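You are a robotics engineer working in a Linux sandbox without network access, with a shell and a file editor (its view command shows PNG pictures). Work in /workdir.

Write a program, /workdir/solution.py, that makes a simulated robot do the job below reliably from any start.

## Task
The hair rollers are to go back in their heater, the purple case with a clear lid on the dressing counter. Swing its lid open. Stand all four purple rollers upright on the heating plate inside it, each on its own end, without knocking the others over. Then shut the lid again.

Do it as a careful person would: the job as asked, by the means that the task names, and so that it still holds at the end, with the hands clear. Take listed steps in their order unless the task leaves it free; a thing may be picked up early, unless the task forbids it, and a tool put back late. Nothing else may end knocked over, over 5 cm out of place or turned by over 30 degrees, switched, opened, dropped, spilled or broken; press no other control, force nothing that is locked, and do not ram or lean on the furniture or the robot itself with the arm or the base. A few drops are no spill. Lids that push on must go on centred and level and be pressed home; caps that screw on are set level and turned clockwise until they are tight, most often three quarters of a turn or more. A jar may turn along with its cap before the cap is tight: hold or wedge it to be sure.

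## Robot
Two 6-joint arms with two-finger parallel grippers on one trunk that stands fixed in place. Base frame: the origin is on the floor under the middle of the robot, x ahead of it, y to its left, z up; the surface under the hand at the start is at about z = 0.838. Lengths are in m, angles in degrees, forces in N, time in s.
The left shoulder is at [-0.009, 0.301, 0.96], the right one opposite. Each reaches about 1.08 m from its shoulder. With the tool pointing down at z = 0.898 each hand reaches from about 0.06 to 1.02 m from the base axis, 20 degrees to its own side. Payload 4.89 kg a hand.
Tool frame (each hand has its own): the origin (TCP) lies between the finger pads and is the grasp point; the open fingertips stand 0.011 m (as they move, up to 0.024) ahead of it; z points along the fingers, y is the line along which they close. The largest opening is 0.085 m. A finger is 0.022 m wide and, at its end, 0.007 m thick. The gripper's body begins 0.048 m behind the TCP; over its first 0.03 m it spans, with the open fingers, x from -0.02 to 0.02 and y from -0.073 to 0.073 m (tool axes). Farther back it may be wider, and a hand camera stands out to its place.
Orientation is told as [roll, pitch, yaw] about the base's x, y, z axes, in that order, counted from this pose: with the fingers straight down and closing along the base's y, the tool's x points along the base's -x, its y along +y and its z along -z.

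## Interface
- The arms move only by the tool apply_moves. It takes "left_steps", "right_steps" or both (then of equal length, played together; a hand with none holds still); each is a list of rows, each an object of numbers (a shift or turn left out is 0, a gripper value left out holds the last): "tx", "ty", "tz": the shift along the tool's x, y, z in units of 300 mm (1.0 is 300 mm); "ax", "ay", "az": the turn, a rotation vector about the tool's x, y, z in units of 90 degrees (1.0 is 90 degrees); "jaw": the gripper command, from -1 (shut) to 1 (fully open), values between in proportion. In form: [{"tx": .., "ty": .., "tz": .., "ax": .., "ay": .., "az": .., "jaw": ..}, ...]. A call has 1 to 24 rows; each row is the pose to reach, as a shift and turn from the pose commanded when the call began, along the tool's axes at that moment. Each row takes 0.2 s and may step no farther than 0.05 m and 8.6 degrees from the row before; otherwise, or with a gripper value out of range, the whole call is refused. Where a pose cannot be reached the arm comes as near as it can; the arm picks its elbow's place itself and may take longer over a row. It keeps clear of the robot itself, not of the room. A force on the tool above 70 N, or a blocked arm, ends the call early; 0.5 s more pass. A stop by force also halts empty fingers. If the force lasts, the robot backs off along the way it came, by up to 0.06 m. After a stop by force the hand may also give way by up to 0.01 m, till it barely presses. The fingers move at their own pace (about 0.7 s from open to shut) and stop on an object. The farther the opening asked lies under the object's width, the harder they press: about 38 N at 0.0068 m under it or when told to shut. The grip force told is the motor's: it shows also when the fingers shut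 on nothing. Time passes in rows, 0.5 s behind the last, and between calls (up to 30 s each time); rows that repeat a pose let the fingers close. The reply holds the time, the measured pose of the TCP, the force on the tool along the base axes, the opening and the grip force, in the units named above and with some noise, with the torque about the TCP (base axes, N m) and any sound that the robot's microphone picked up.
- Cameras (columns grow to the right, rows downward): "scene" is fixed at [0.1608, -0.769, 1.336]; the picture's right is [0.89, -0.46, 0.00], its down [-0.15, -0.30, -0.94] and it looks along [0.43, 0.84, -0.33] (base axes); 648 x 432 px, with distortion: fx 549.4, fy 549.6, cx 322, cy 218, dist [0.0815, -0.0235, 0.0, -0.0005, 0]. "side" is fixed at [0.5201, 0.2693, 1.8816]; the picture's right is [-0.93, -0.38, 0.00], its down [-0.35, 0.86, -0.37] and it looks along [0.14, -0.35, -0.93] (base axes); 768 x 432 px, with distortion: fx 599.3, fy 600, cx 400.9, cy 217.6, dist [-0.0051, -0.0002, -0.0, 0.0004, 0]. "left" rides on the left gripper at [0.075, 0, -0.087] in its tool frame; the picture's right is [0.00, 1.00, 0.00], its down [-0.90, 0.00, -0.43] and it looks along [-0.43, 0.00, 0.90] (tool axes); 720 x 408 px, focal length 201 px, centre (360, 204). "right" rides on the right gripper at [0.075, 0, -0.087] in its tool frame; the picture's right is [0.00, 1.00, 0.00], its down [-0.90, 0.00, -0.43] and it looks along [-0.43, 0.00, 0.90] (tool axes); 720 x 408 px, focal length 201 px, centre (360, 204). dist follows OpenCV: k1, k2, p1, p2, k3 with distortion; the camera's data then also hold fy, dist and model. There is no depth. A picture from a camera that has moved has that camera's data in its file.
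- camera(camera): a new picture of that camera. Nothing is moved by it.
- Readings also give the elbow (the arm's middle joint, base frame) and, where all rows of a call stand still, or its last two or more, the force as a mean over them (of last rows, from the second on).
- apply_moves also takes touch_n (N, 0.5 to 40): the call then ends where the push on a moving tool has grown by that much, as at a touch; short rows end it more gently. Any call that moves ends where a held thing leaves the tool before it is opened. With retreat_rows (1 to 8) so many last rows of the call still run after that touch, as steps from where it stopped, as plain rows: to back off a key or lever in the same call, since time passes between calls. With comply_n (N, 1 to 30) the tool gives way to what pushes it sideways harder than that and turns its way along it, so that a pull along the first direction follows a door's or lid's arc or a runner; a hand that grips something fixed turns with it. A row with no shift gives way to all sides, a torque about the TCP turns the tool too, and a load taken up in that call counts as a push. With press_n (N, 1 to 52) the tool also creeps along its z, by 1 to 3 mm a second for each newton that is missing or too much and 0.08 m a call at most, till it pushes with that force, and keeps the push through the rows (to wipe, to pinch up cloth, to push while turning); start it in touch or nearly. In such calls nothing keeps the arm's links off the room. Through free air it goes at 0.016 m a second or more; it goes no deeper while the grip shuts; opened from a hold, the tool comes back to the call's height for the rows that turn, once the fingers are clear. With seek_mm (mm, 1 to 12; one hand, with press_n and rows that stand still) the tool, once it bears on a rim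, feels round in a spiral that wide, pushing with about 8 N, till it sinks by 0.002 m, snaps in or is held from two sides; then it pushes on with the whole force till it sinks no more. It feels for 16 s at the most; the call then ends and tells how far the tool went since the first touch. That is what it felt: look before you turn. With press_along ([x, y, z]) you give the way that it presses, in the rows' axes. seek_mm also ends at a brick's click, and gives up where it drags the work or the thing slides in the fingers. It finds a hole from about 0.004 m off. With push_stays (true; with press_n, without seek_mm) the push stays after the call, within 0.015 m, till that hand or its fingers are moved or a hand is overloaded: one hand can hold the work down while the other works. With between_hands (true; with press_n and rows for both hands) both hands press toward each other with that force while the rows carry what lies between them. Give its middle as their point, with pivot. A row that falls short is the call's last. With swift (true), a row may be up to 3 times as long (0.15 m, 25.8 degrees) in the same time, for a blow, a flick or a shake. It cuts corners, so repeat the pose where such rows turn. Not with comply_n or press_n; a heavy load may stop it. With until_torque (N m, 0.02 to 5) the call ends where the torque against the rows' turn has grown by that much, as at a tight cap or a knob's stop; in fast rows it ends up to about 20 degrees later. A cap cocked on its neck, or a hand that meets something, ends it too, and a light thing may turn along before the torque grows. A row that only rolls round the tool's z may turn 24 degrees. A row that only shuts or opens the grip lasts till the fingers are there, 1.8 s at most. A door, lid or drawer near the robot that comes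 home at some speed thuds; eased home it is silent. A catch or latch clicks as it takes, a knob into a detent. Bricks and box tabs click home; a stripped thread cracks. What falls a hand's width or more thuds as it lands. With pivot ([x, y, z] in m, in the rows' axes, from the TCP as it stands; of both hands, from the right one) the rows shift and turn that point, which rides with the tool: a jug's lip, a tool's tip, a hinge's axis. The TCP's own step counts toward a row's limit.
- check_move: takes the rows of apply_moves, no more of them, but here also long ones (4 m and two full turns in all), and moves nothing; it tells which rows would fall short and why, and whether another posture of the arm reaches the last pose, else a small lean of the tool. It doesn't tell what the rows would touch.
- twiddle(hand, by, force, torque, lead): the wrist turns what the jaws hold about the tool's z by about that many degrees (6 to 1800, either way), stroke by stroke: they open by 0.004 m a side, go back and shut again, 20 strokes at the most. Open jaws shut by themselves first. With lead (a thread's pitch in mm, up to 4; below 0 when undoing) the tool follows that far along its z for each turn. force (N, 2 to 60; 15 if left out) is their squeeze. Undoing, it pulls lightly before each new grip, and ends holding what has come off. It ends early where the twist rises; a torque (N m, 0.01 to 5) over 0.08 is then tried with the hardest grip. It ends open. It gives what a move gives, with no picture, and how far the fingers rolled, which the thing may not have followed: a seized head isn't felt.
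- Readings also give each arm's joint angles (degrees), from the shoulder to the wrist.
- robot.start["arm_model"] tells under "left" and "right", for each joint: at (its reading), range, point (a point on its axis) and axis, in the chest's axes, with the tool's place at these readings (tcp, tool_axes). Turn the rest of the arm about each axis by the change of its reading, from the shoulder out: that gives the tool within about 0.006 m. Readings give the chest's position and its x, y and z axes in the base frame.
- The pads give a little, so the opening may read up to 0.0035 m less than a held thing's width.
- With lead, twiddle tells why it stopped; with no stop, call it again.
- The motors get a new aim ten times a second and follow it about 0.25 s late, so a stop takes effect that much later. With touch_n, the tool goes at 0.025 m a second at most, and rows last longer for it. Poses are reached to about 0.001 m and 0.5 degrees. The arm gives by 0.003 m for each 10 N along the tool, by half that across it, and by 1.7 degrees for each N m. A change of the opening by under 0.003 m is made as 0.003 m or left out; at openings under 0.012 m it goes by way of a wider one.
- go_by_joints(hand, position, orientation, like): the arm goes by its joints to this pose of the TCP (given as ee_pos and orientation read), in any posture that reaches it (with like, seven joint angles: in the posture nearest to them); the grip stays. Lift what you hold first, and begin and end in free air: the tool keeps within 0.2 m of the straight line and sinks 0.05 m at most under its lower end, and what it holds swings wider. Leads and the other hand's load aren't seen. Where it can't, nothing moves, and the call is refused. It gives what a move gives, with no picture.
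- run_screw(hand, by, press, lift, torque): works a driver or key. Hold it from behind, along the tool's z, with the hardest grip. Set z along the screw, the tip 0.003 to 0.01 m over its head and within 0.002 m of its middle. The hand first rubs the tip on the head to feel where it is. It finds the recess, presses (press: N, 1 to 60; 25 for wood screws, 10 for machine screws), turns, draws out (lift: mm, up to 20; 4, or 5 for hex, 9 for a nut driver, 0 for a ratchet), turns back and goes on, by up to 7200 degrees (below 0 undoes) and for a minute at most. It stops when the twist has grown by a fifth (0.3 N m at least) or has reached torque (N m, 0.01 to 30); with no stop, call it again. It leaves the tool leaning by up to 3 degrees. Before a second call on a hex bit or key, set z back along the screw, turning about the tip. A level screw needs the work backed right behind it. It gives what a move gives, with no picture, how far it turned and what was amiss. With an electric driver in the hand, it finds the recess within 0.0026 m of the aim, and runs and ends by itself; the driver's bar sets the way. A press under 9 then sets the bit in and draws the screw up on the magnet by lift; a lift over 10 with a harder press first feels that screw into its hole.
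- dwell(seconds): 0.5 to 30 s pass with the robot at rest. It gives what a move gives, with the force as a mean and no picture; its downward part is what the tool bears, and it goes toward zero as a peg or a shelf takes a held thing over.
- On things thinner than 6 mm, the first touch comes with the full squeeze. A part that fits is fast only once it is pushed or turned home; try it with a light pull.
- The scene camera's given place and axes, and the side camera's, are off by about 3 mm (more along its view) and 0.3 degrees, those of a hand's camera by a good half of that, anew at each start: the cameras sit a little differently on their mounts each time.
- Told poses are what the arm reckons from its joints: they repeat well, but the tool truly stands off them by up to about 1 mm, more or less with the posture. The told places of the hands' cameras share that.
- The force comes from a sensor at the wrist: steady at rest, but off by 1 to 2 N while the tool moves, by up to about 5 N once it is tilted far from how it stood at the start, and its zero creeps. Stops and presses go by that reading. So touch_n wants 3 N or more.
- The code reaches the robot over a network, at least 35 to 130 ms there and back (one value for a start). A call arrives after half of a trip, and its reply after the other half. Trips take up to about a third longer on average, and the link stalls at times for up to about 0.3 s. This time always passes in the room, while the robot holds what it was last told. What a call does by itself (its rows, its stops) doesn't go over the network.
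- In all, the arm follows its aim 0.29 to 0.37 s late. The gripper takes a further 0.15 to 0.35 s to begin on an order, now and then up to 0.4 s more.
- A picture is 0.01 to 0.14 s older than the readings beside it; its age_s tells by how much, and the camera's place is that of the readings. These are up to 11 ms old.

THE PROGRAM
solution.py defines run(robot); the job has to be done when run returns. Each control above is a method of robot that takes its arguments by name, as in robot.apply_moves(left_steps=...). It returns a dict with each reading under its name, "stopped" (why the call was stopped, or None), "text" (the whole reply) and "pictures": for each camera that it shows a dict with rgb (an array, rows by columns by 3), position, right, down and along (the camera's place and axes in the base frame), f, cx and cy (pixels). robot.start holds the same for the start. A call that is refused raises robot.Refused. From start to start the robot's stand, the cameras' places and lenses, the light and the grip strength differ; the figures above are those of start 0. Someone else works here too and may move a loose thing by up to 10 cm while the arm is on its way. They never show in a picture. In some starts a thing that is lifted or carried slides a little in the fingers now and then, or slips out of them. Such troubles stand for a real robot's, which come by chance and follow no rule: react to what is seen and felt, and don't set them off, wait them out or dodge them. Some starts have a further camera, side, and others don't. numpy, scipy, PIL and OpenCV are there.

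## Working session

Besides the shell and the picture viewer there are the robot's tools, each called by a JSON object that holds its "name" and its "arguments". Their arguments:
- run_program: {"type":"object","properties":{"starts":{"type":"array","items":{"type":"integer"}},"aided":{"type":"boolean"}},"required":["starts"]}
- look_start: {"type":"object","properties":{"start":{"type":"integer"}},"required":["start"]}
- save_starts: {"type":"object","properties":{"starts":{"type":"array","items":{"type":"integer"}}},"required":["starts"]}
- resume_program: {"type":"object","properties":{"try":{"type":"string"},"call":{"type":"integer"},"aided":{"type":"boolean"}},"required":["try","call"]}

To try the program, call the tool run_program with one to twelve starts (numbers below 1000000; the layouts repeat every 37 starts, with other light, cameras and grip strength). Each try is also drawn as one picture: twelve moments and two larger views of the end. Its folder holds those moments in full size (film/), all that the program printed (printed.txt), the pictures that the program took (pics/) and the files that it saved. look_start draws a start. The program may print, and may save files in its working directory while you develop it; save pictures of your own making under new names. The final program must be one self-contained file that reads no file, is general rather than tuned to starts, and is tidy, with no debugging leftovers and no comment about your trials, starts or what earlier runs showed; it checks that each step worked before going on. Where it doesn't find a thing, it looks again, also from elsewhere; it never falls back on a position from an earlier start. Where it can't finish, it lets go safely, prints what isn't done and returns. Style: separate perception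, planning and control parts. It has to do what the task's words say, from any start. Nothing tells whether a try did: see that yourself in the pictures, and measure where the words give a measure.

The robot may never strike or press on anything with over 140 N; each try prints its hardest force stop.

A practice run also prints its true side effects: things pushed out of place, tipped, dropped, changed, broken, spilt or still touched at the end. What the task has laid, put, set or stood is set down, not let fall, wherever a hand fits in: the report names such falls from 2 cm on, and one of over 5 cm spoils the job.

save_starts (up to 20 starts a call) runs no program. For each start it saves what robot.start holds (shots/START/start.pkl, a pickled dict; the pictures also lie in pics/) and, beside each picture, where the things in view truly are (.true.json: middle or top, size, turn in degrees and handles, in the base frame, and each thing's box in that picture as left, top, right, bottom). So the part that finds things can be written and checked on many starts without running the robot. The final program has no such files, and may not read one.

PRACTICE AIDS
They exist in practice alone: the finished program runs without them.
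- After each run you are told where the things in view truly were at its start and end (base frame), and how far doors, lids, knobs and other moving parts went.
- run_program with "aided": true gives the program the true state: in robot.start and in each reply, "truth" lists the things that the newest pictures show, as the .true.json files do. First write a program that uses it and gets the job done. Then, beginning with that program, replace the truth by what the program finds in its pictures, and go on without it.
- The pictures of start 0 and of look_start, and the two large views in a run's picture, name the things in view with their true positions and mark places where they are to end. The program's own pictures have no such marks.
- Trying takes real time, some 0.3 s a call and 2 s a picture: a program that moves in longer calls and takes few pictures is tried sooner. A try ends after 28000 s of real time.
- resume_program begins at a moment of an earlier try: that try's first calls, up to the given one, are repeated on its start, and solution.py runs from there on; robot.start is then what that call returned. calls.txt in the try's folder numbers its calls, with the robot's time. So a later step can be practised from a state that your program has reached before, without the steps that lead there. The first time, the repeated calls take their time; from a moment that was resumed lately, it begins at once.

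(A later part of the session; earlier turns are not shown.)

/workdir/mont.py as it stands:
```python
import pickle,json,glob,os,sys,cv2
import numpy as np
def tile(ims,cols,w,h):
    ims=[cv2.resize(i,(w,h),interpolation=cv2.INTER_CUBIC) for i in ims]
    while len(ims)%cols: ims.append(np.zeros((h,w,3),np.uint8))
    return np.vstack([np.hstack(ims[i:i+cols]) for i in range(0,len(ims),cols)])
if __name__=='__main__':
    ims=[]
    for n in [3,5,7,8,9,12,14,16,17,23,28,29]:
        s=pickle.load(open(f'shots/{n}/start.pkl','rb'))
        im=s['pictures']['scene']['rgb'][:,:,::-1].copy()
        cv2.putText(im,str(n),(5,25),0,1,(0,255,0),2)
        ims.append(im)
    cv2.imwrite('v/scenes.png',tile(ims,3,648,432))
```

View /workdir/v/scenes.png

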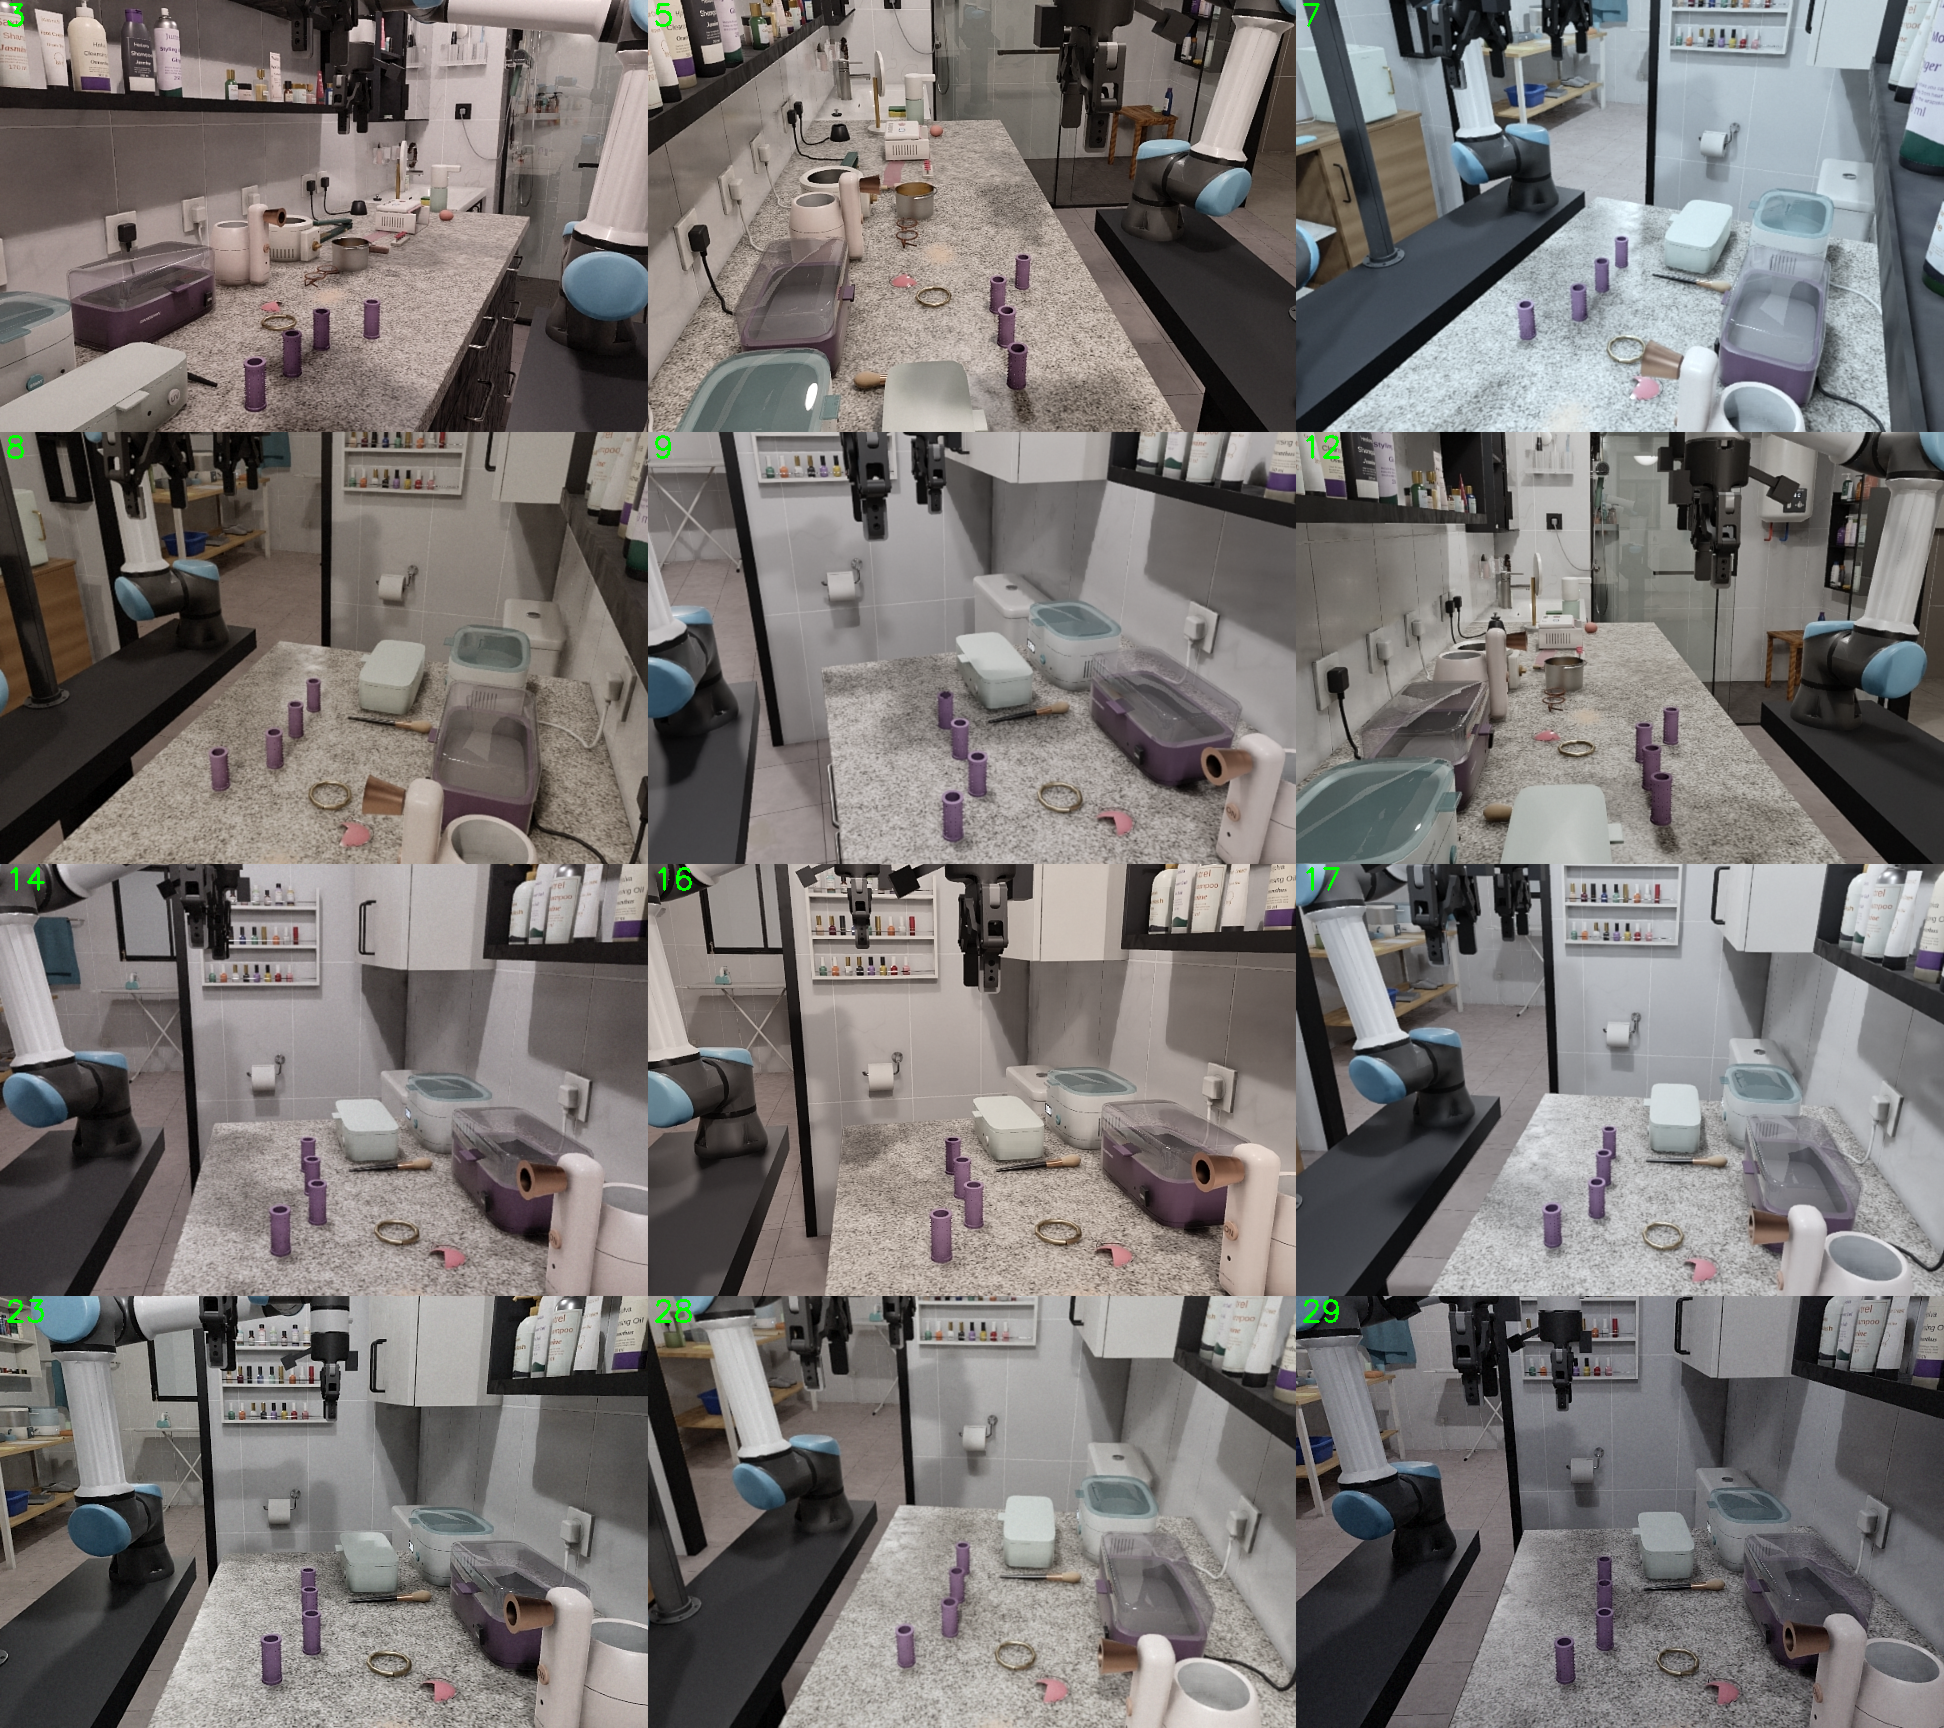

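```bash
cd /workdir; cat > crop.py <<'E'
import pickle,json,cv2,numpy as np
from mont import tile
ims=[]
for n,c in [(3,'scene'),(5,'scene'),(7,'scene'),(9,'scene'),(12,'scene'),(15,'scene'),(19,'scene'),(36,'scene'),(0,'side')]:
    s=pickle.load(open(f'shots/{n}/start.pkl','rb'))
    im=s['pictures'][c]['rgb'][:,:,::-1].copy()
    b=[t for t in json.load(open(f'shots/{n}/pics/000_{c}.true.json'))['things'] if t['name']=='heated roller set lid']
    if not b: continue
    b=b[0]['box']; cx,cy=(b[0]+b[2])//2,(b[1]+b[3])//2+15
    im=cv2.copyMakeBorder(im,200,200,200,200,0)
    im=im[cy+200-85:cy+200+85,cx+200-105:cx+200+105]
    im=(255*(im/255.)**0.7).astype(np.uint8)
    ims.append(im)
cv2.imwrite('v/c.png',tile(ims,3,630,510))
E
python3 crop.py
```

```text
(no output)
```

View /workdir/v/c.png

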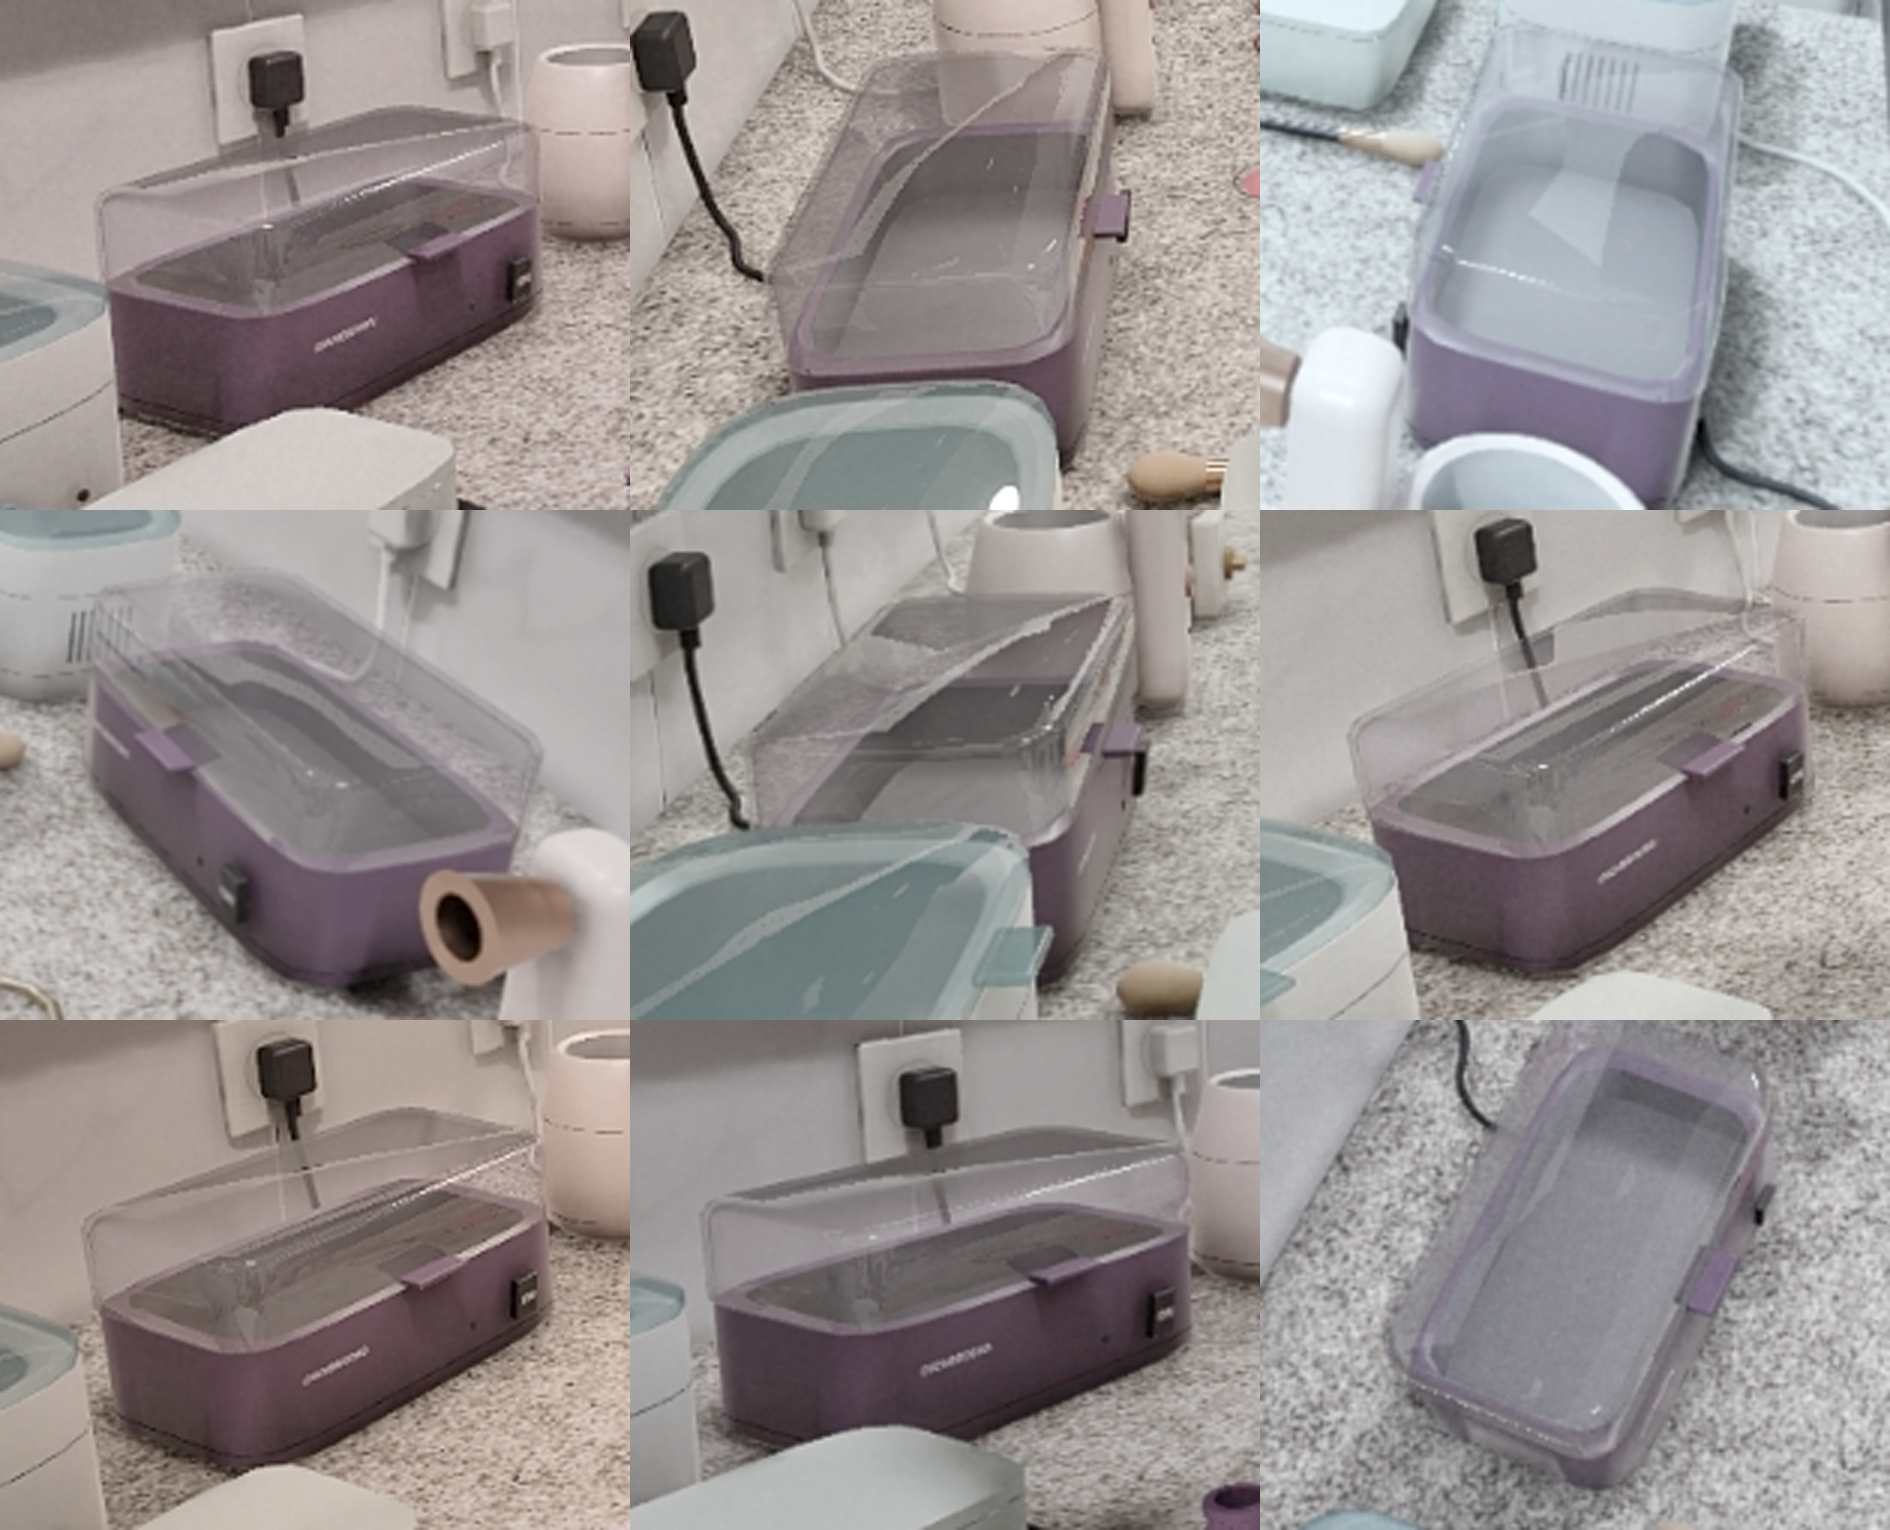

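```bash
cd /workdir; cat > geo.py <<'E'
import pickle,json,glob,cv2,numpy as np
def load(n):
    s=pickle.load(open(f'/workdir/shots/{n}/start.pkl','rb'))
    th={}
    for f in glob.glob(f'/workdir/shots/{n}/pics/*.true.json'):
        for t in json.load(open(f))['things']:
            th[(t['name'],tuple(t.get('centre',t.get('top'))))]=t
    s['things']=list(th.values())
    s['plate']=np.array([t['top'] for t in s['things'] if 'plate' in t['name']][0])
    s['rollers']=np.array([t['centre'] for t in s['things'] if t['name']=='heated roller'])
    s['off']=s['plate']-np.array([0.85,-0.07,0.873])
    return s
def proj(p,X):
    X=np.atleast_2d(X)-np.array(p['position'])
    z=X@np.array(p['along']);x=X@np.array(p['right'])/z;y=X@np.array(p['down'])/z
    if 'dist' in p:
        k1,k2,p1,p2,k3=p['dist'];r2=x*x+y*y;g=1+k1*r2+k2*r2**2+k3*r2**3
        x,y=x*g+2*p1*x*y+p2*(r2+2*x*x),y*g+p1*(r2+2*y*y)+2*p2*x*y
    return np.c_[p['cx']+p['f']*x,p['cy']+p.get('fy',p['f'])*y],z
def ray(p,uv):
    uv=np.atleast_2d(np.array(uv,float))
    K=np.array([[p['f'],0,p['cx']],[0,p.get('fy',p['f']),p['cy']],[0,0,1.]])
    xy=cv2.undistortPoints(uv[:,None,:],K,np.array(p.get('dist',np.zeros(5)),float))[:,0]
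    d=xy[:,:1]*np.array(p['right'])+xy[:,1:]*np.array(p['down'])+np.array(p['along'])
    return d/np.linalg.norm(d,axis=1,keepdims=True)
def hit(p,uv,axis,val):
    d=ray(p,uv);o=np.array(p['position']);t=(val-o[axis])/d[:,axis];return o+d*t[:,None]
def line(im,p,a,b,col,sc=1):
    P=np.linspace(a,b,60);uv,z=proj(p,P)
    ok=(z>0.03)&(np.abs(uv-[p['cx'],p['cy']]).max(1)<520)
    for i in range(len(P)-1):
        if ok[i] and ok[i+1]:
            cv2.line(im,tuple(np.round(((uv[i]+.5)*sc-.5)*16).astype(int)),tuple(np.round(((uv[i+1]+.5)*sc-.5)*16).astype(int)),col,1,cv2.LINE_AA,4)
E
cat > t1.py <<'E'
from geo import *
from mont import tile
# shelf's lower front edge: planes through picked pixels
obs=[(3,[(0,104),(330,112)]),(5,[(0,140),(170,48)]),(9,[(462,50),(647,94)]),(14,[(484,94),(647,102)]),(12,[(0,90),(190,93)]),(23,[(489,98),(647,113)])]
A=[];b=[]
for n,uv in obs:
    s=load(n);p=s['pictures']['scene'];d=ray(p,uv);o=p['position']-s['off']
    for dd in d:
        nn=np.array([dd[2],-dd[0]]);nn/=np.linalg.norm(nn);A.append(nn);b.append(nn@o[[0,2]])
x=np.linalg.lstsq(np.array(A),np.array(b),rcond=None)[0];print(x,np.array(A)@x-b)
ims=[]
for n in [3,5,7,9,12,14]:
    s=load(n);p=s['pictures']['scene'];o=s['off']
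    im=cv2.resize(p['rgb'][:,:,::-1].copy(),None,fx=1.5,fy=1.5,interpolation=cv2.INTER_CUBIC)
    for xx,zz,c in [(x[0],x[1],(0,255,0)),(1.05,0.838,(0,0,255)),(0.32,0.838,(255,0,0))]:
        line(im,p,o+[xx,-0.8,zz],o+[xx,0.4,zz],c,1.5)
    ims.append(im)
cv2.imwrite('v/c.png',tile(ims,2,972,648))
E
python3 t1.py
```

```text
[0.90230521 1.2347946 ] [ 0.0004576  -0.00198785  0.02510441 -0.01865956 -0.00204758  0.00126345
 -0.00094841 -0.00295034  0.00528511  0.00644621  0.00206613 -0.0146593 ]
```

View /workdir/v/c.png

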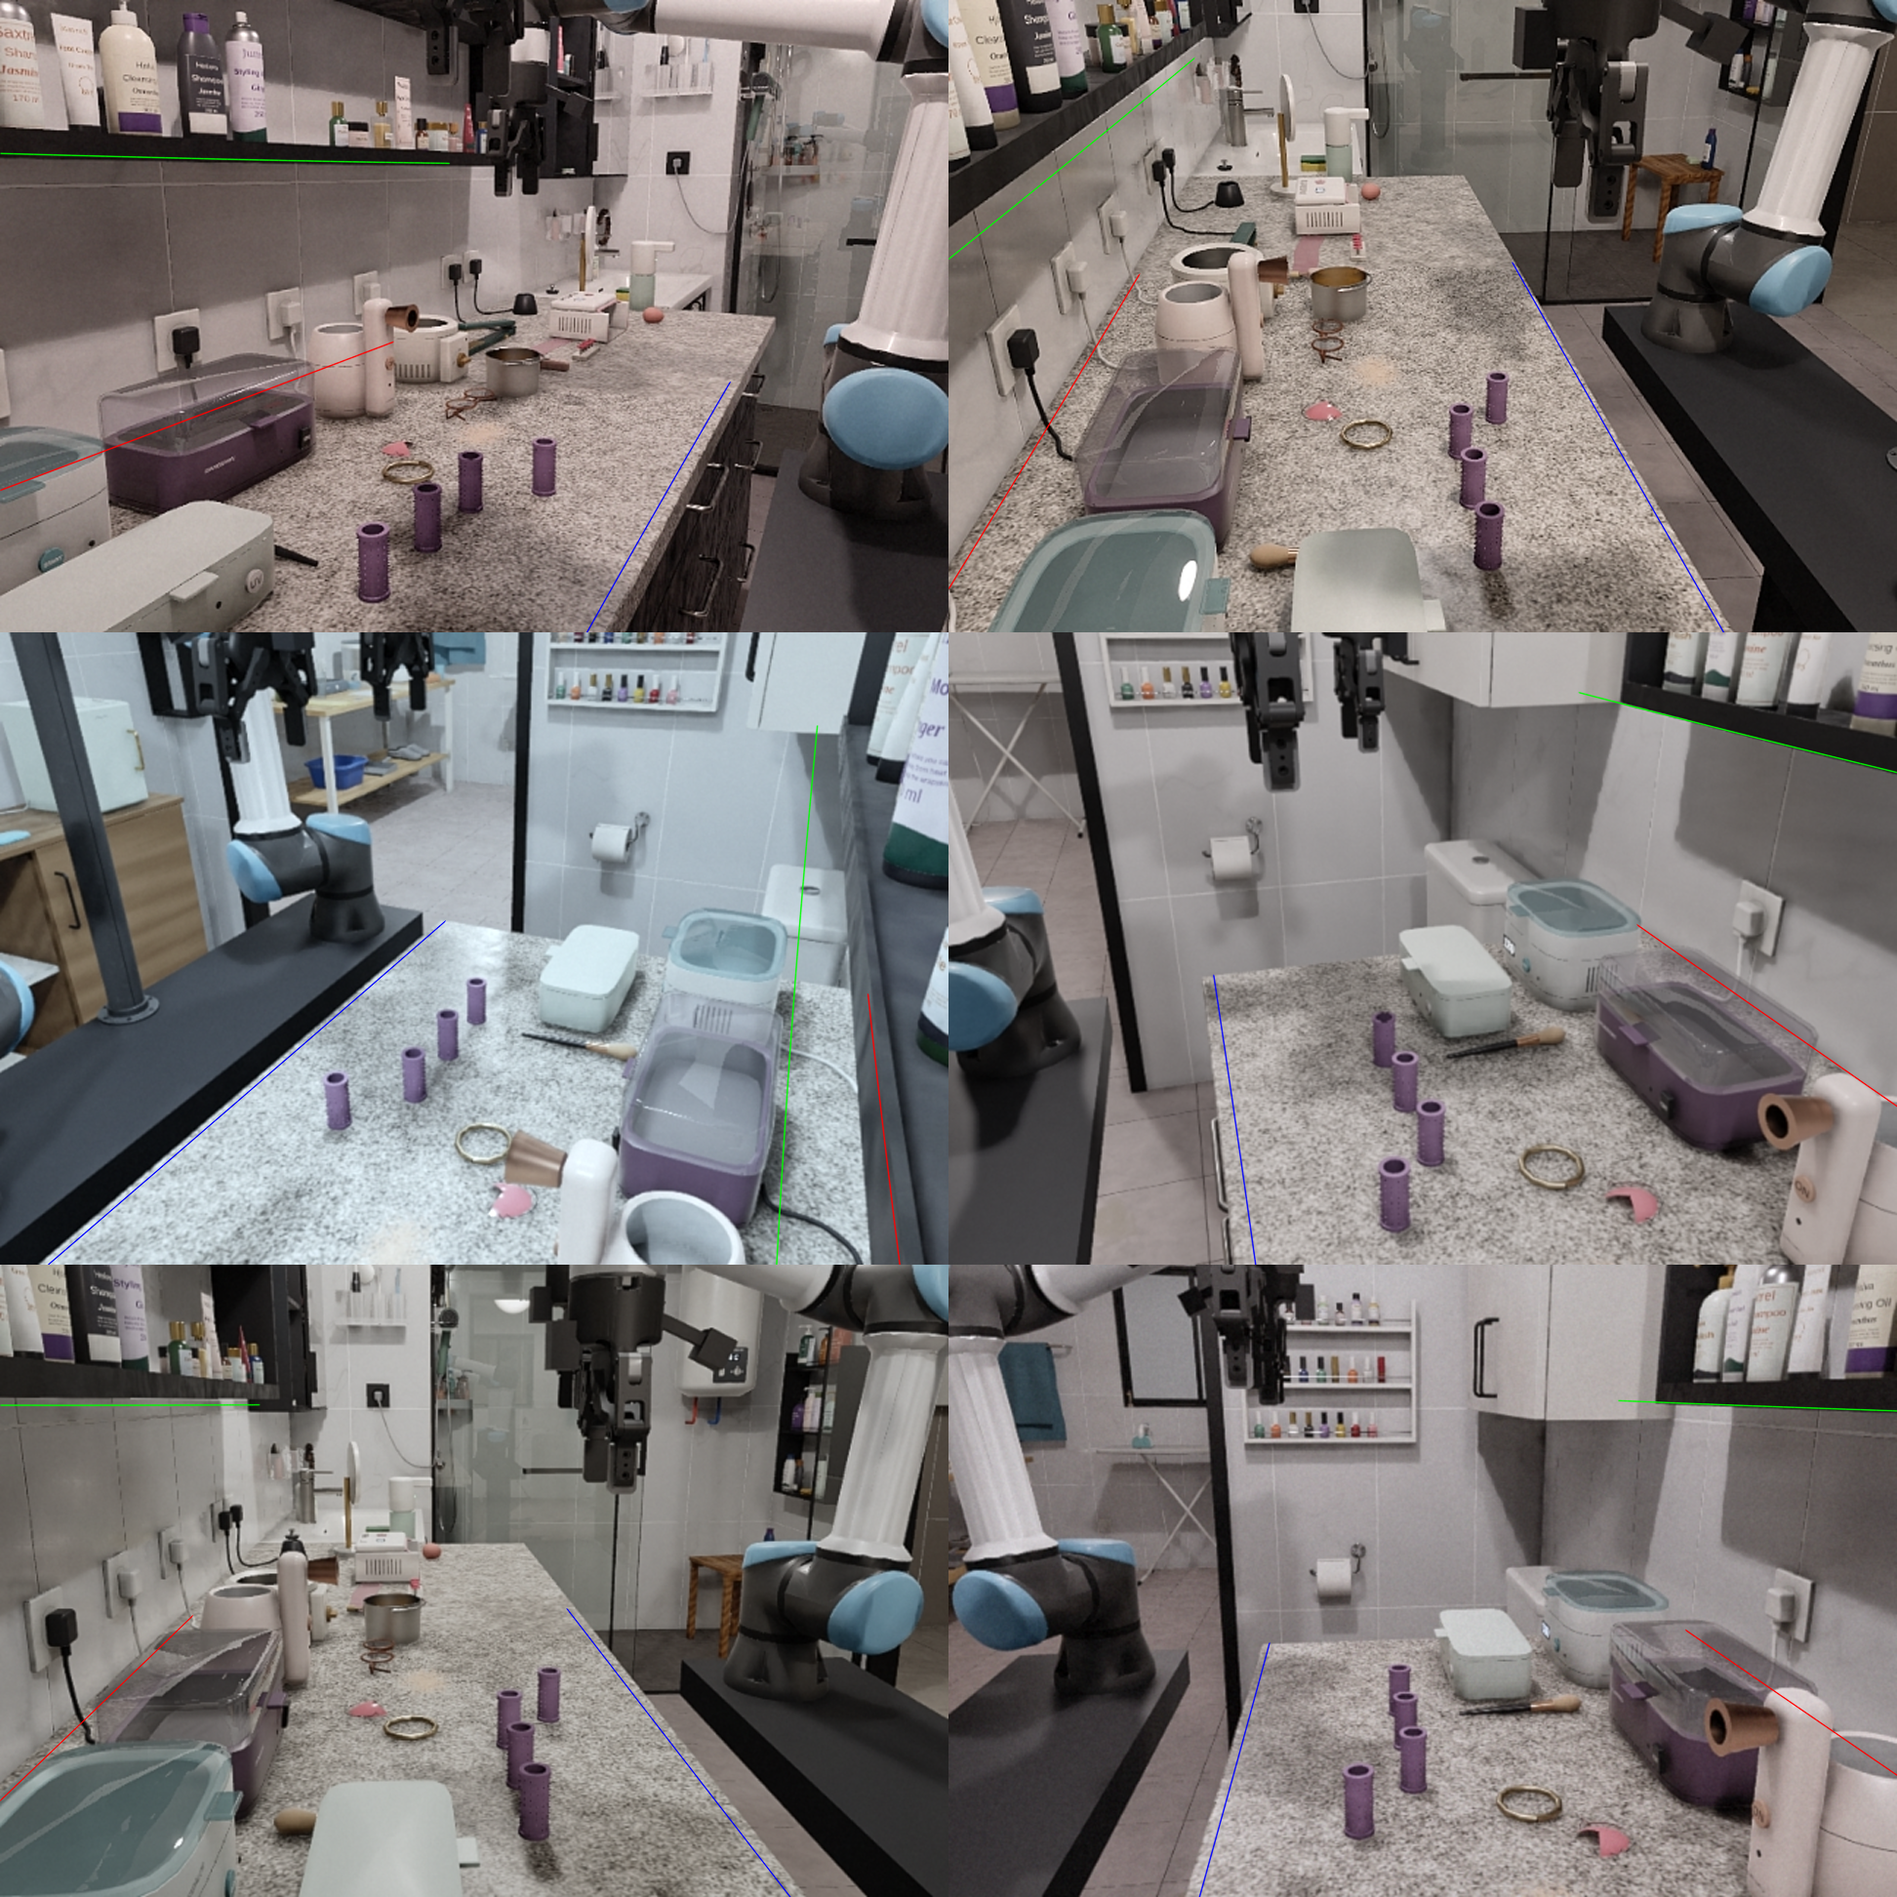

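```bash
cd /workdir; mkdir -p dev; cat > dev/lib0.py <<'E'
import numpy as np, cv2, pickle, time
from scipy.spatial.transform import Rotation as Rot, Slerp
R0=np.diag([-1.,1.,-1.])
def ori(pitch=0,yaw=0,roll=0):
    "pitch: fingers lean forward"
    return (Rot.from_euler('z',yaw,degrees=True)*Rot.from_euler('y',-pitch,degrees=True)*Rot.from_euler('x',roll,degrees=True)).as_matrix()@R0
class Arm:
    def __init__(s,robot,name,sh):
        s.r=robot;s.n=name;s.sh=sh
    @property
    def p(s): return np.array(s.sh['last'][s.n+'_ee_pos'])
    @property
    def R(s): return Rot.from_euler('xyz',s.sh['last'][s.n+'_orientation'],degrees=True).as_matrix()@R0
    def rows(s,poses,jaw=None):
        p,R=s.p,s.R;out=[]
        for q,Q in poses:
            t=R.T@(np.array(q)-p)/0.3;a=Rot.from_matrix(R.T@Q).as_rotvec(degrees=True)/90
            d=dict(zip(['tx','ty','tz','ax','ay','az'],map(float,[*t,*a])))
            if jaw is not None: d['jaw']=float(jaw/0.085*2-1)
            out.append(d)
        return out
    def play(s,poses,jaw=None,quiet=False,**k):
        r=s.r.apply_moves(**{s.n+'_steps':s.rows(poses,jaw)},**k);s.sh['last']=r
        if not quiet: s.say(r)
        return r
    def say(s,r):
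        n=s.n
        print(n,'t',r['clock'],r[n+'_ee_pos'],r[n+'_orientation'],'F',r[n+'_force'],'T',r[n+'_ft_torque'],'op',r[n+'_opening'],r[n+'_finger_force'],'J',r[n+'_joint angles'],'STOP',r['stopped'],[l for l in r['text'].split('\n') if 'sound' in l.lower()],[t['now'] for t in r.get('truth',[]) if t['name']=='heated roller set lid'] if isinstance(r.get('truth'),list) else '')
    def go(s,q,Q=None,jaw=None,step=0.03,turn=6,**k):
        q=np.array(q,float)
        while True:
            p,R=s.p,s.R
            if Q is None: Q=R
            rv=Rot.from_matrix(R.T@Q).as_rotvec()
            n=max(1,int(np.ceil(max(np.linalg.norm(q-p)/step,np.degrees(np.linalg.norm(rv))/turn))))
            poses=[(p+(q-p)*i/n,R@Rot.from_rotvec(rv*i/n).as_matrix()) for i in range(1,n+1)]
            r=s.play(poses[:24],jaw,**k)
            if n<=24 or r['stopped']: return r
    def grip(s,w):
        r=s.r.apply_moves(**{s.n+'_steps':[{'jaw':float(w/0.085*2-1)}]});s.sh['last']=r;s.say(r);return r
E
cat > dev/e1.py <<'E'
def run(robot):
    sh={'last':robot.start}
    L,R=Arm(robot,'left',sh),Arm(robot,'right',sh)
    th=robot.start['truth'];print(type(th),th)
    c=np.array([0.85,-0.07,0.873])
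    r=L.go([0.35,0.35,1.25],ori())
    print(r.keys(),r['text'],list(r['pictures']))
    t=time.time()
    def snap(n='right'):
        r=robot.camera(camera=n);return r
    R.go([0.55,-0.07,1.10],ori(0));r=snap();print(r.keys(),r['text'])
    R.go([0.68,-0.07,1.05],ori(0));snap()
    R.go([0.74,-0.07,1.06],ori(-10));snap()
    R.go([0.70,-0.07,0.98],ori(30));snap()
    R.go([0.73,-0.07,0.95],ori(45),jaw=0.06);snap();snap('scene');snap('side')
    R.go([0.60,-0.07,1.05],ori(0),jaw=0.085)
    R.go([0.515,-0.119,0.98],ori(0));snap()
    R.go([0.515,-0.119,0.93],ori(0));snap()
    R.go([0.515,-0.119,0.89],ori(0),jaw=0.06);snap()
    R.grip(0.0);snap()
    R.go([0.515,-0.119,0.95],ori(0));snap();snap('scene')
    R.go([0.515,-0.119,0.889],ori(0),touch_n=4,step=0.01);snap()
    R.grip(0.06)
    R.go([0.515,-0.119,1.0],ori(0))
E
cat dev/lib0.py dev/e1.py > solution.py
```

```text
(no output)
```

{"name": "run_program", "arguments": {"starts": [0], "aided": true}}

```text
start 0: the program ran to its end; ended at 29 s after 29 calls; force stops 0; side effects: none; picture: runs/003_start0/film.png
truly, at the start (base frame, m): heated roller set lid middle [0.849, -0.07, 0.952], turned to -0.0 degrees (shut 0.0, open 105.0); heated roller middle [0.515, 0.081, 0.87], turned -90.0 degrees; roller set's heating plate top [0.85, -0.07, 0.873], turned -90.0 degrees; heated roller middle [0.515, -0.019, 0.87], turned -90.0 degrees; heated roller middle [0.515, -0.119, 0.87], turned -90.0 degrees; heated roller middle [0.455, -0.199, 0.87], turned -90.0 degrees; steamer nozzle middle [0.746, -0.35, 1.003], turned to -0.0 degrees (shut 0.0, open 30.0); silver bangle middle [0.63, -0.17, 0.842], turned -90.0 degrees
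truly, at the end (base frame, m): heated roller set lid middle [0.849, -0.07, 0.952], turned to -0.0 degrees (shut 0.0, open 105.0); heated roller middle [0.515, 0.081, 0.87], turned -90.0 degrees; roller set's heating plate top [0.85, -0.07, 0.873], turned -90.0 degrees; heated roller middle [0.515, -0.019, 0.87], turned -90.0 degrees; heated roller middle [0.514, -0.119, 0.87], turned -90.0 degrees; heated roller middle [0.455, -0.199, 0.87], turned -90.0 degrees; silver bangle middle [0.63, -0.17, 0.842], turned -90.0 degrees; dental retainer middle [0.691, -0.236, 0.844], turned -70.0 degrees; heated roller set switch middle [0.776, -0.145, 0.873], turned to -0.0 degrees (shut 0.0, open 14.0); make-up brush middle [0.674, 0.065, 0.849], turned -90.0 degrees; UV steriliser start button middle [0.593, 0.15, 0.868], slid to -0.0 (shut 0.0, open 0.002); steamer nozzle middle [0.746, -0.35, 1.003], turned to -0.0 degrees (shut 0.0, open 30.0); facial steamer power button middle [0.771, -0.35, 0.928], slid to -0.0 (shut 0.0, open 0.002); make-up drawer middle [0.5, 0.077, 0.703], slid to 0.0 (shut 0.0, open 0.36); heated roller set middle [0.85, -0.07, 0.875], turned -90.0 degrees; UV steriliser lid middle [0.649, 0.22, 0.905], turned to -0.0 degrees (shut 0.0, open 105.0)
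truly, parts that move: heated roller set lid turns from 0 (shut) to 105 (open) degrees: -0 at the start, -0 to -0 on the way, -0 at the end; steamer nozzle turns from 0 (shut) to 30 (open) degrees: -0 at the start, -0 to -0 on the way, -0 at the end; UV steriliser start button slides from 0 (shut) to 2 (open) mm: -0 at the start, -0 to -0 on the way, -0 at the end; heated roller set switch turns from 0 (shut) to 14 (open) degrees: -0 at the start, -0 to -0 on the way, -0 at the end; UV steriliser lid turns from 0 (shut) to 105 (open) degrees: -0 at the start, -0 to -0 on the way, -0 at the end; facial steamer power button slides from 0 (shut) to 2 (open) mm: -0 at the start, -0 to -0 on the way, -0 at the end; ultrasonic cleaner start button slides from 0 (shut) to 2 (open) mm: -0 at the start, -0 to -0 on the way, -0 at the end; make-up drawer slides from 0 (shut) to 360 (open) mm: 0 at the start, 0 to 0 on the way, 0 at the end
(['stopped', 'text', 'taken', 'truth', 'pictures']) taken
right t 6.7 [0.6796, -0.07, 1.0506] [0.0, 0.1, 0.1] F [-0.8, 0.5, -0.2] T [-0.08, -0.13, 0.0] op 0.0851 0.1 J [18.6, 29.5, 0.0, 65.9, 95.3, 89.9, 18.5] STOP None [] [-0.0]
right t 8.0 [0.7395, -0.0708, 1.0608] [0.0, 10.0, -0.3] F [0.0, 0.4, 0.0] T [-0.05, -0.01, 0.0] op 0.0851 0.1 J [16.2, 45.7, 0.0, 35.7, 71.8, 87.2, 16.2] STOP None [] [-0.0]
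right t 10.2 [0.7002, -0.0701, 0.9783] [-0.2, -30.1, 0.1] F [-0.1, -0.1, 0.4] T [-0.02, 0.01, 0.04] op 0.0851 0.0 J [21.7, 26.1, 0.0, 94.7, 149.1, 100.8, 18.9] STOP None [] [-0.0]
right t 11.5 [0.73, -0.0699, 0.9512] [0.1, -44.6, 0.0] F [-0.4, -0.6, 0.5] T [-0.01, 0.0, 0.1] op 0.0604 0.1 J [22.3, 32.7, 0.0, 99.2, 174.3, 105.3, 16.2] STOP None [] [-0.0]
right t 14.2 [0.5995, -0.0695, 1.0491] [-0.1, -0.1, -0.3] F [0.0, 0.2, 0.0] T [-0.03, 0.01, 0.01] op 0.0851 0.0 J [21.0, 19.7, 0.0, 80.5, 100.3, 90.1, 21.3] STOP None [] [-0.0]
right t 15.6 [0.5159, -0.1199, 0.9798] [0.1, -0.3, 0.3] F [-0.1, 0.3, 0.2] T [-0.05, 0.0, 0.01] op 0.0851 0.1 J [19.1, 9.4, 0.0, 104.4, 114.1, 89.9, 18.8] STOP None [] [-0.0]
right t 16.8 [0.5145, -0.1188, 0.9295] [0.0, 0.0, -0.2] F [-0.1, 0.1, 0.4] T [-0.01, 0.01, 0.02] op 0.0851 0.0 J [19.3, 12.7, 0.0, 108.5, 121.1, 90.0, 19.5] STOP None [] [-0.0]
right t 18.5 [0.5149, -0.1189, 0.89] [0.0, 0.0, 0.3] F [-0.1, 0.2, 0.3] T [-0.05, 0.0, 0.02] op 0.0604 0.1 J [19.3, 15.9, 0.0, 111.3, 127.2, 90.0, 19.0] STOP None [] [-0.0]
right t 20.7 [0.5149, -0.1189, 0.8902] [0.0, -0.1, 0.3] F [0.1, 0.2, 0.5] T [-0.05, 0.02, 0.02] op 0.03 38.0 J [19.3, 15.8, 0.0, 111.3, 127.2, 90.0, 19.0] STOP None [] [-0.0]
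right t 21.9 [0.5156, -0.1197, 0.9501] [0.0, 0.2, -0.2] F [-0.3, -0.1, -1.0] T [0.0, -0.04, 0.01] op 0.03 37.8 J [19.2, 11.4, 0.0, 106.7, 117.9, 90.0, 19.3] STOP None [] [-0.0]
right t 25.5 [0.5146, -0.1183, 0.8901] [0.0, 0.1, -0.1] F [-0.4, -0.3, 0.9] T [0.02, -0.09, 0.04] op 0.03 38.4 J [19.4, 15.9, 0.0, 111.2, 127.0, 90.0, 19.5] STOP stopped in row 7 (right hand): the force on the tool changed by as much as was asked; the commanded pose now lies on the row's line, as far along as the tool got [] [-0.0]
right t 27.1 [0.5146, -0.1183, 0.8901] [0.0, 0.1, -0.1] F [-0.7, -0.1, 0.5] T [-0.02, -0.11, 0.03] op 0.0604 0.1 J [19.4, 15.9, 0.0, 111.2, 127.0, 90.0, 19.5] STOP None [] [-0.0]
right t 28.5 [0.515, -0.1188, 1.0003] [0.1, -0.1, 0.4] F [0.2, 0.1, -0.1] T [-0.01, 0.03, 0.0] op 0.0604 0.1 J [19.3, 8.3, 0.0, 102.4, 110.9, 90.0, 18.9] STOP None [] [-0.0]
```

```bash
cd /workdir; ls runs/003_start0 runs/003_start0/pics; head -c 3500 runs/003_start0/printed.txt; cat runs/003_start0/calls.txt | cut -c1-150
```

```text
runs/003_start0:
calls.txt
film
film.png
pics
printed.txt
solution.py

runs/003_start0/pics:
000_left.json
000_left.png
000_right.json
000_right.png
000_scene.json
000_scene.png
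000_side.json
000_side.png
003_right.json
003_right.png
006_right.json
006_right.png
008_right.json
008_right.png
010_right.json
010_right.png
012_right.json
012_right.png
013_scene.json
013_scene.png
014_side.json
014_side.png
017_right.json
017_right.png
020_right.json
020_right.png
022_right.json
022_right.png
024_right.json
024_right.png
027_right.json
027_right.png
028_scene.json
028_scene.png
030_right.json
030_right.png
<class 'list'> [{'name': 'heated roller set lid', 'centre': [0.849, -0.07, 0.952], 'handles': [[0.77, -0.07, 0.918]], 'moves': 'turns', 'axis': [0.0, 1.0, 0.0], 'pivot': [0.922, -0.07, 0.914], 'now': -0.0, 'shut_open': [0.0, 105.0]}, {'name': 'heated roller', 'centre': [0.515, 0.081, 0.87], 'size': [0.03, 0.03, 0.064], 'yaw': -90.0, 'tilt': 0, 'foot_top_z': [0.838, 0.902]}, {'name': "roller set's heating plate", 'top': [0.85, -0.07, 0.873], 'size': [0.216, 0.11], 'yaw': -90.0}, {'name': 'heated roller', 'centre': [0.515, -0.019, 0.87], 'size': [0.03, 0.03, 0.064], 'yaw': -90.0, 'tilt': 0, 'foot_top_z': [0.838, 0.902]}, {'name': 'heated roller', 'centre': [0.515, -0.119, 0.87], 'size': [0.03, 0.03, 0.064], 'yaw': -90.0, 'tilt': 0, 'foot_top_z': [0.838, 0.902]}, {'name': 'heated roller', 'centre': [0.455, -0.199, 0.87], 'size': [0.03, 0.03, 0.064], 'yaw': -90.0, 'tilt': 0, 'foot_top_z': [0.838, 0.902]}, {'name': 'steamer nozzle', 'centre': [0.746, -0.35, 1.003], 'handles': [[0.745, -0.35, 1.003]], 'moves': 'turns', 'axis': [0.0, 1.0, 0.0], 'pivot': [0.775, -0.35, 1.003], 'now': -0.0, 'shut_open': [0.0, 30.0]}, {'name': 'silver bangle', 'centre': [0.63, -0.17, 0.842], 'size': [0.074, 0.074, 0.011], 'yaw': -90.0, 'tilt': 0, 'foot_top_z': [0.836, 0.848]}]
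left t 2.7 [0.3492, 0.3498, 1.25] [0.0, 0.0, 0.0] F [0.1, 0.1, 0.1] T [0.0, 0.01, 0.0] op 0.0851 0.0 J [-13.1, -27.3, 0.0, 94.1, 66.9, 90.0, -13.1] STOP None [] [-0.0]
dict_keys(['stopped', 'text', 'clock', 'left_ee_pos', 'left_orientation', 'left_force', 'left_ft_torque', 'left_opening', 'left_finger_force', 'left_joint angles', 'left_elbow', 'right_ee_pos', 'right_orientation', 'right_force', 'right_ft_torque', 'right_opening', 'right_finger_force', 'right_joint angles', 'right_elbow', "left joints allow a turn about the tool's z of", 'chest position', 'chest axes', 'truth', 'pictures']) clock: 2.7
left_ee_pos: [0.3492, 0.3498, 1.25]
left_orientation: [0.0, 0.0, 0.0]
left_force: [0.1, 0.1, 0.1]
left_ft_torque: [0.0, 0.01, 0.0]
left_opening: 0.0851
left_finger_force: 0.0
left_joint angles: [-13.1, -27.3, 0.0, 94.1, 66.9, 90.0, -13.1]
left_elbow: [-0.1279, 0.3689, 1.338]
right_ee_pos: [0.4351, -0.1887, 1.2275]
right_orientation: [0.1, -0.2, 0.1]
right_force: [-0.1, 0.2, 0.1]
right_ft_torque: [-0.02, 0.0, 0.0]
right_opening: 0.0851
right_finger_force: 0.1
right_joint angles: [13.9, -8.5, 0.0, 85.4, 77.1, 89.9, 13.8]
right_elbow: [-0.003, -0.4281, 1.3799]
left joints allow a turn about the tool's z of: [160.0, -180.0]
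chest position: [0.0, -0.0, 0.9601]
chest axes: [[1.0, 0.0, 0.0], [0.0, 1.0, 0.0], [0.0, 0.0, 1.0]] []
right t 4.9 [0.5502, -0.0701, 1.0992] [0.1, -0.1, 0.1] F [-0.5, 0.2, -0.1] T [-0.04, -0.1, 0.0] op 0.0851 0.0 J [22.7, 13.1, 0.0, 81.7, 94.9, 90.0, 22.6] STOP None [] [-0.0]
dict_keys(['stopped', 'text', 'taken', 'truth', 'pictures']) taken
right t 6.7 [0.6796, -0.07, 1.0506] [0.0, 0.1, 0.1] F [-0.8, 0.5, -0.2] T [-0.08, -0.13, 0.0] op 0.0851 0.1 J [18.6, 29.5, 0.0, 65.9, 95.3, 89.9, 18.5] STOP None [] [-0.0]
right t 8.0 [0.7395, -0.0708, 1.0608] [0.0, 10.0, -0.3] F [0.0, 0.4, 0.0] T [-0.05, -0.01, 0.0] op 0.0851 0.1 J [16.2, 45.7, 0.0, 35.7, 71.8, 87.2, 16.2] STOP None [] [-0.0]
right t 10.2 [0.7002, -0.0701, 0.9783] [-0.2, -30.1, 0.1] F [-0.1, -0.1, 0.4] T [-0.02, 0.01, 0.04] op 0.0851 0.0 J [21.7, 26.1, 0.0, 94.7, 149.1, 100.8, 18.9] STOP None [] [-0.0]
right t 11.5 [0.73, -0.0699, 0.9512] [0.1, -44.6, 0.0] F [-0.4, -0.6, 0.5] T [-0.01, 0.0, 0.1] op 0.0604 0.1 J [22.3, 32.7,1 2.7 s apply_moves
2 4.9 s apply_moves
3 5.0 s camera
4 6.7 s apply_moves
5 6.7 s camera
6 8.0 s apply_moves
7 8.1 s camera
8 10.2 s apply_moves
9 10.2 s camera
10 11.5 s apply_moves
11 11.6 s camera
12 11.6 s camera
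13 11.7 s camera
14 14.2 s apply_moves
15 15.6 s apply_moves
16 15.7 s camera
17 16.8 s apply_moves
18 16.8 s camera
19 18.5 s apply_moves
20 18.6 s camera
21 20.7 s apply_moves
22 20.8 s camera
23 21.9 s apply_moves
24 22.0 s camera
25 22.1 s camera
26 25.5 s apply_moves
27 25.6 s camera
28 27.1 s apply_moves
29 28.5 s apply_moves
```

```bash
cd /workdir; cat > m.py <<'E'
import sys,glob,cv2,os
from mont import tile
# usage: m.py dir pattern cols scale [indices]
d,pat,cols,sc=sys.argv[1],sys.argv[2],int(sys.argv[3]),float(sys.argv[4])
fs=sorted(glob.glob(f'{d}/{pat}.png'))
if len(sys.argv)>5: fs=eval('fs['+sys.argv[5]+']')
ims=[]
for f in fs:
    im=cv2.imread(f);cv2.putText(im,os.path.basename(f)[:-4],(5,20),0,0.6,(0,255,0),2);ims.append(im)
h,w=ims[0].shape[:2]
cv2.imwrite('v/c.png',tile(ims,cols,int(w*sc),int(h*sc)))
E
python3 m.py runs/003_start0/pics '*right' 2 1.2 1:9
```

```text
(no output)
```

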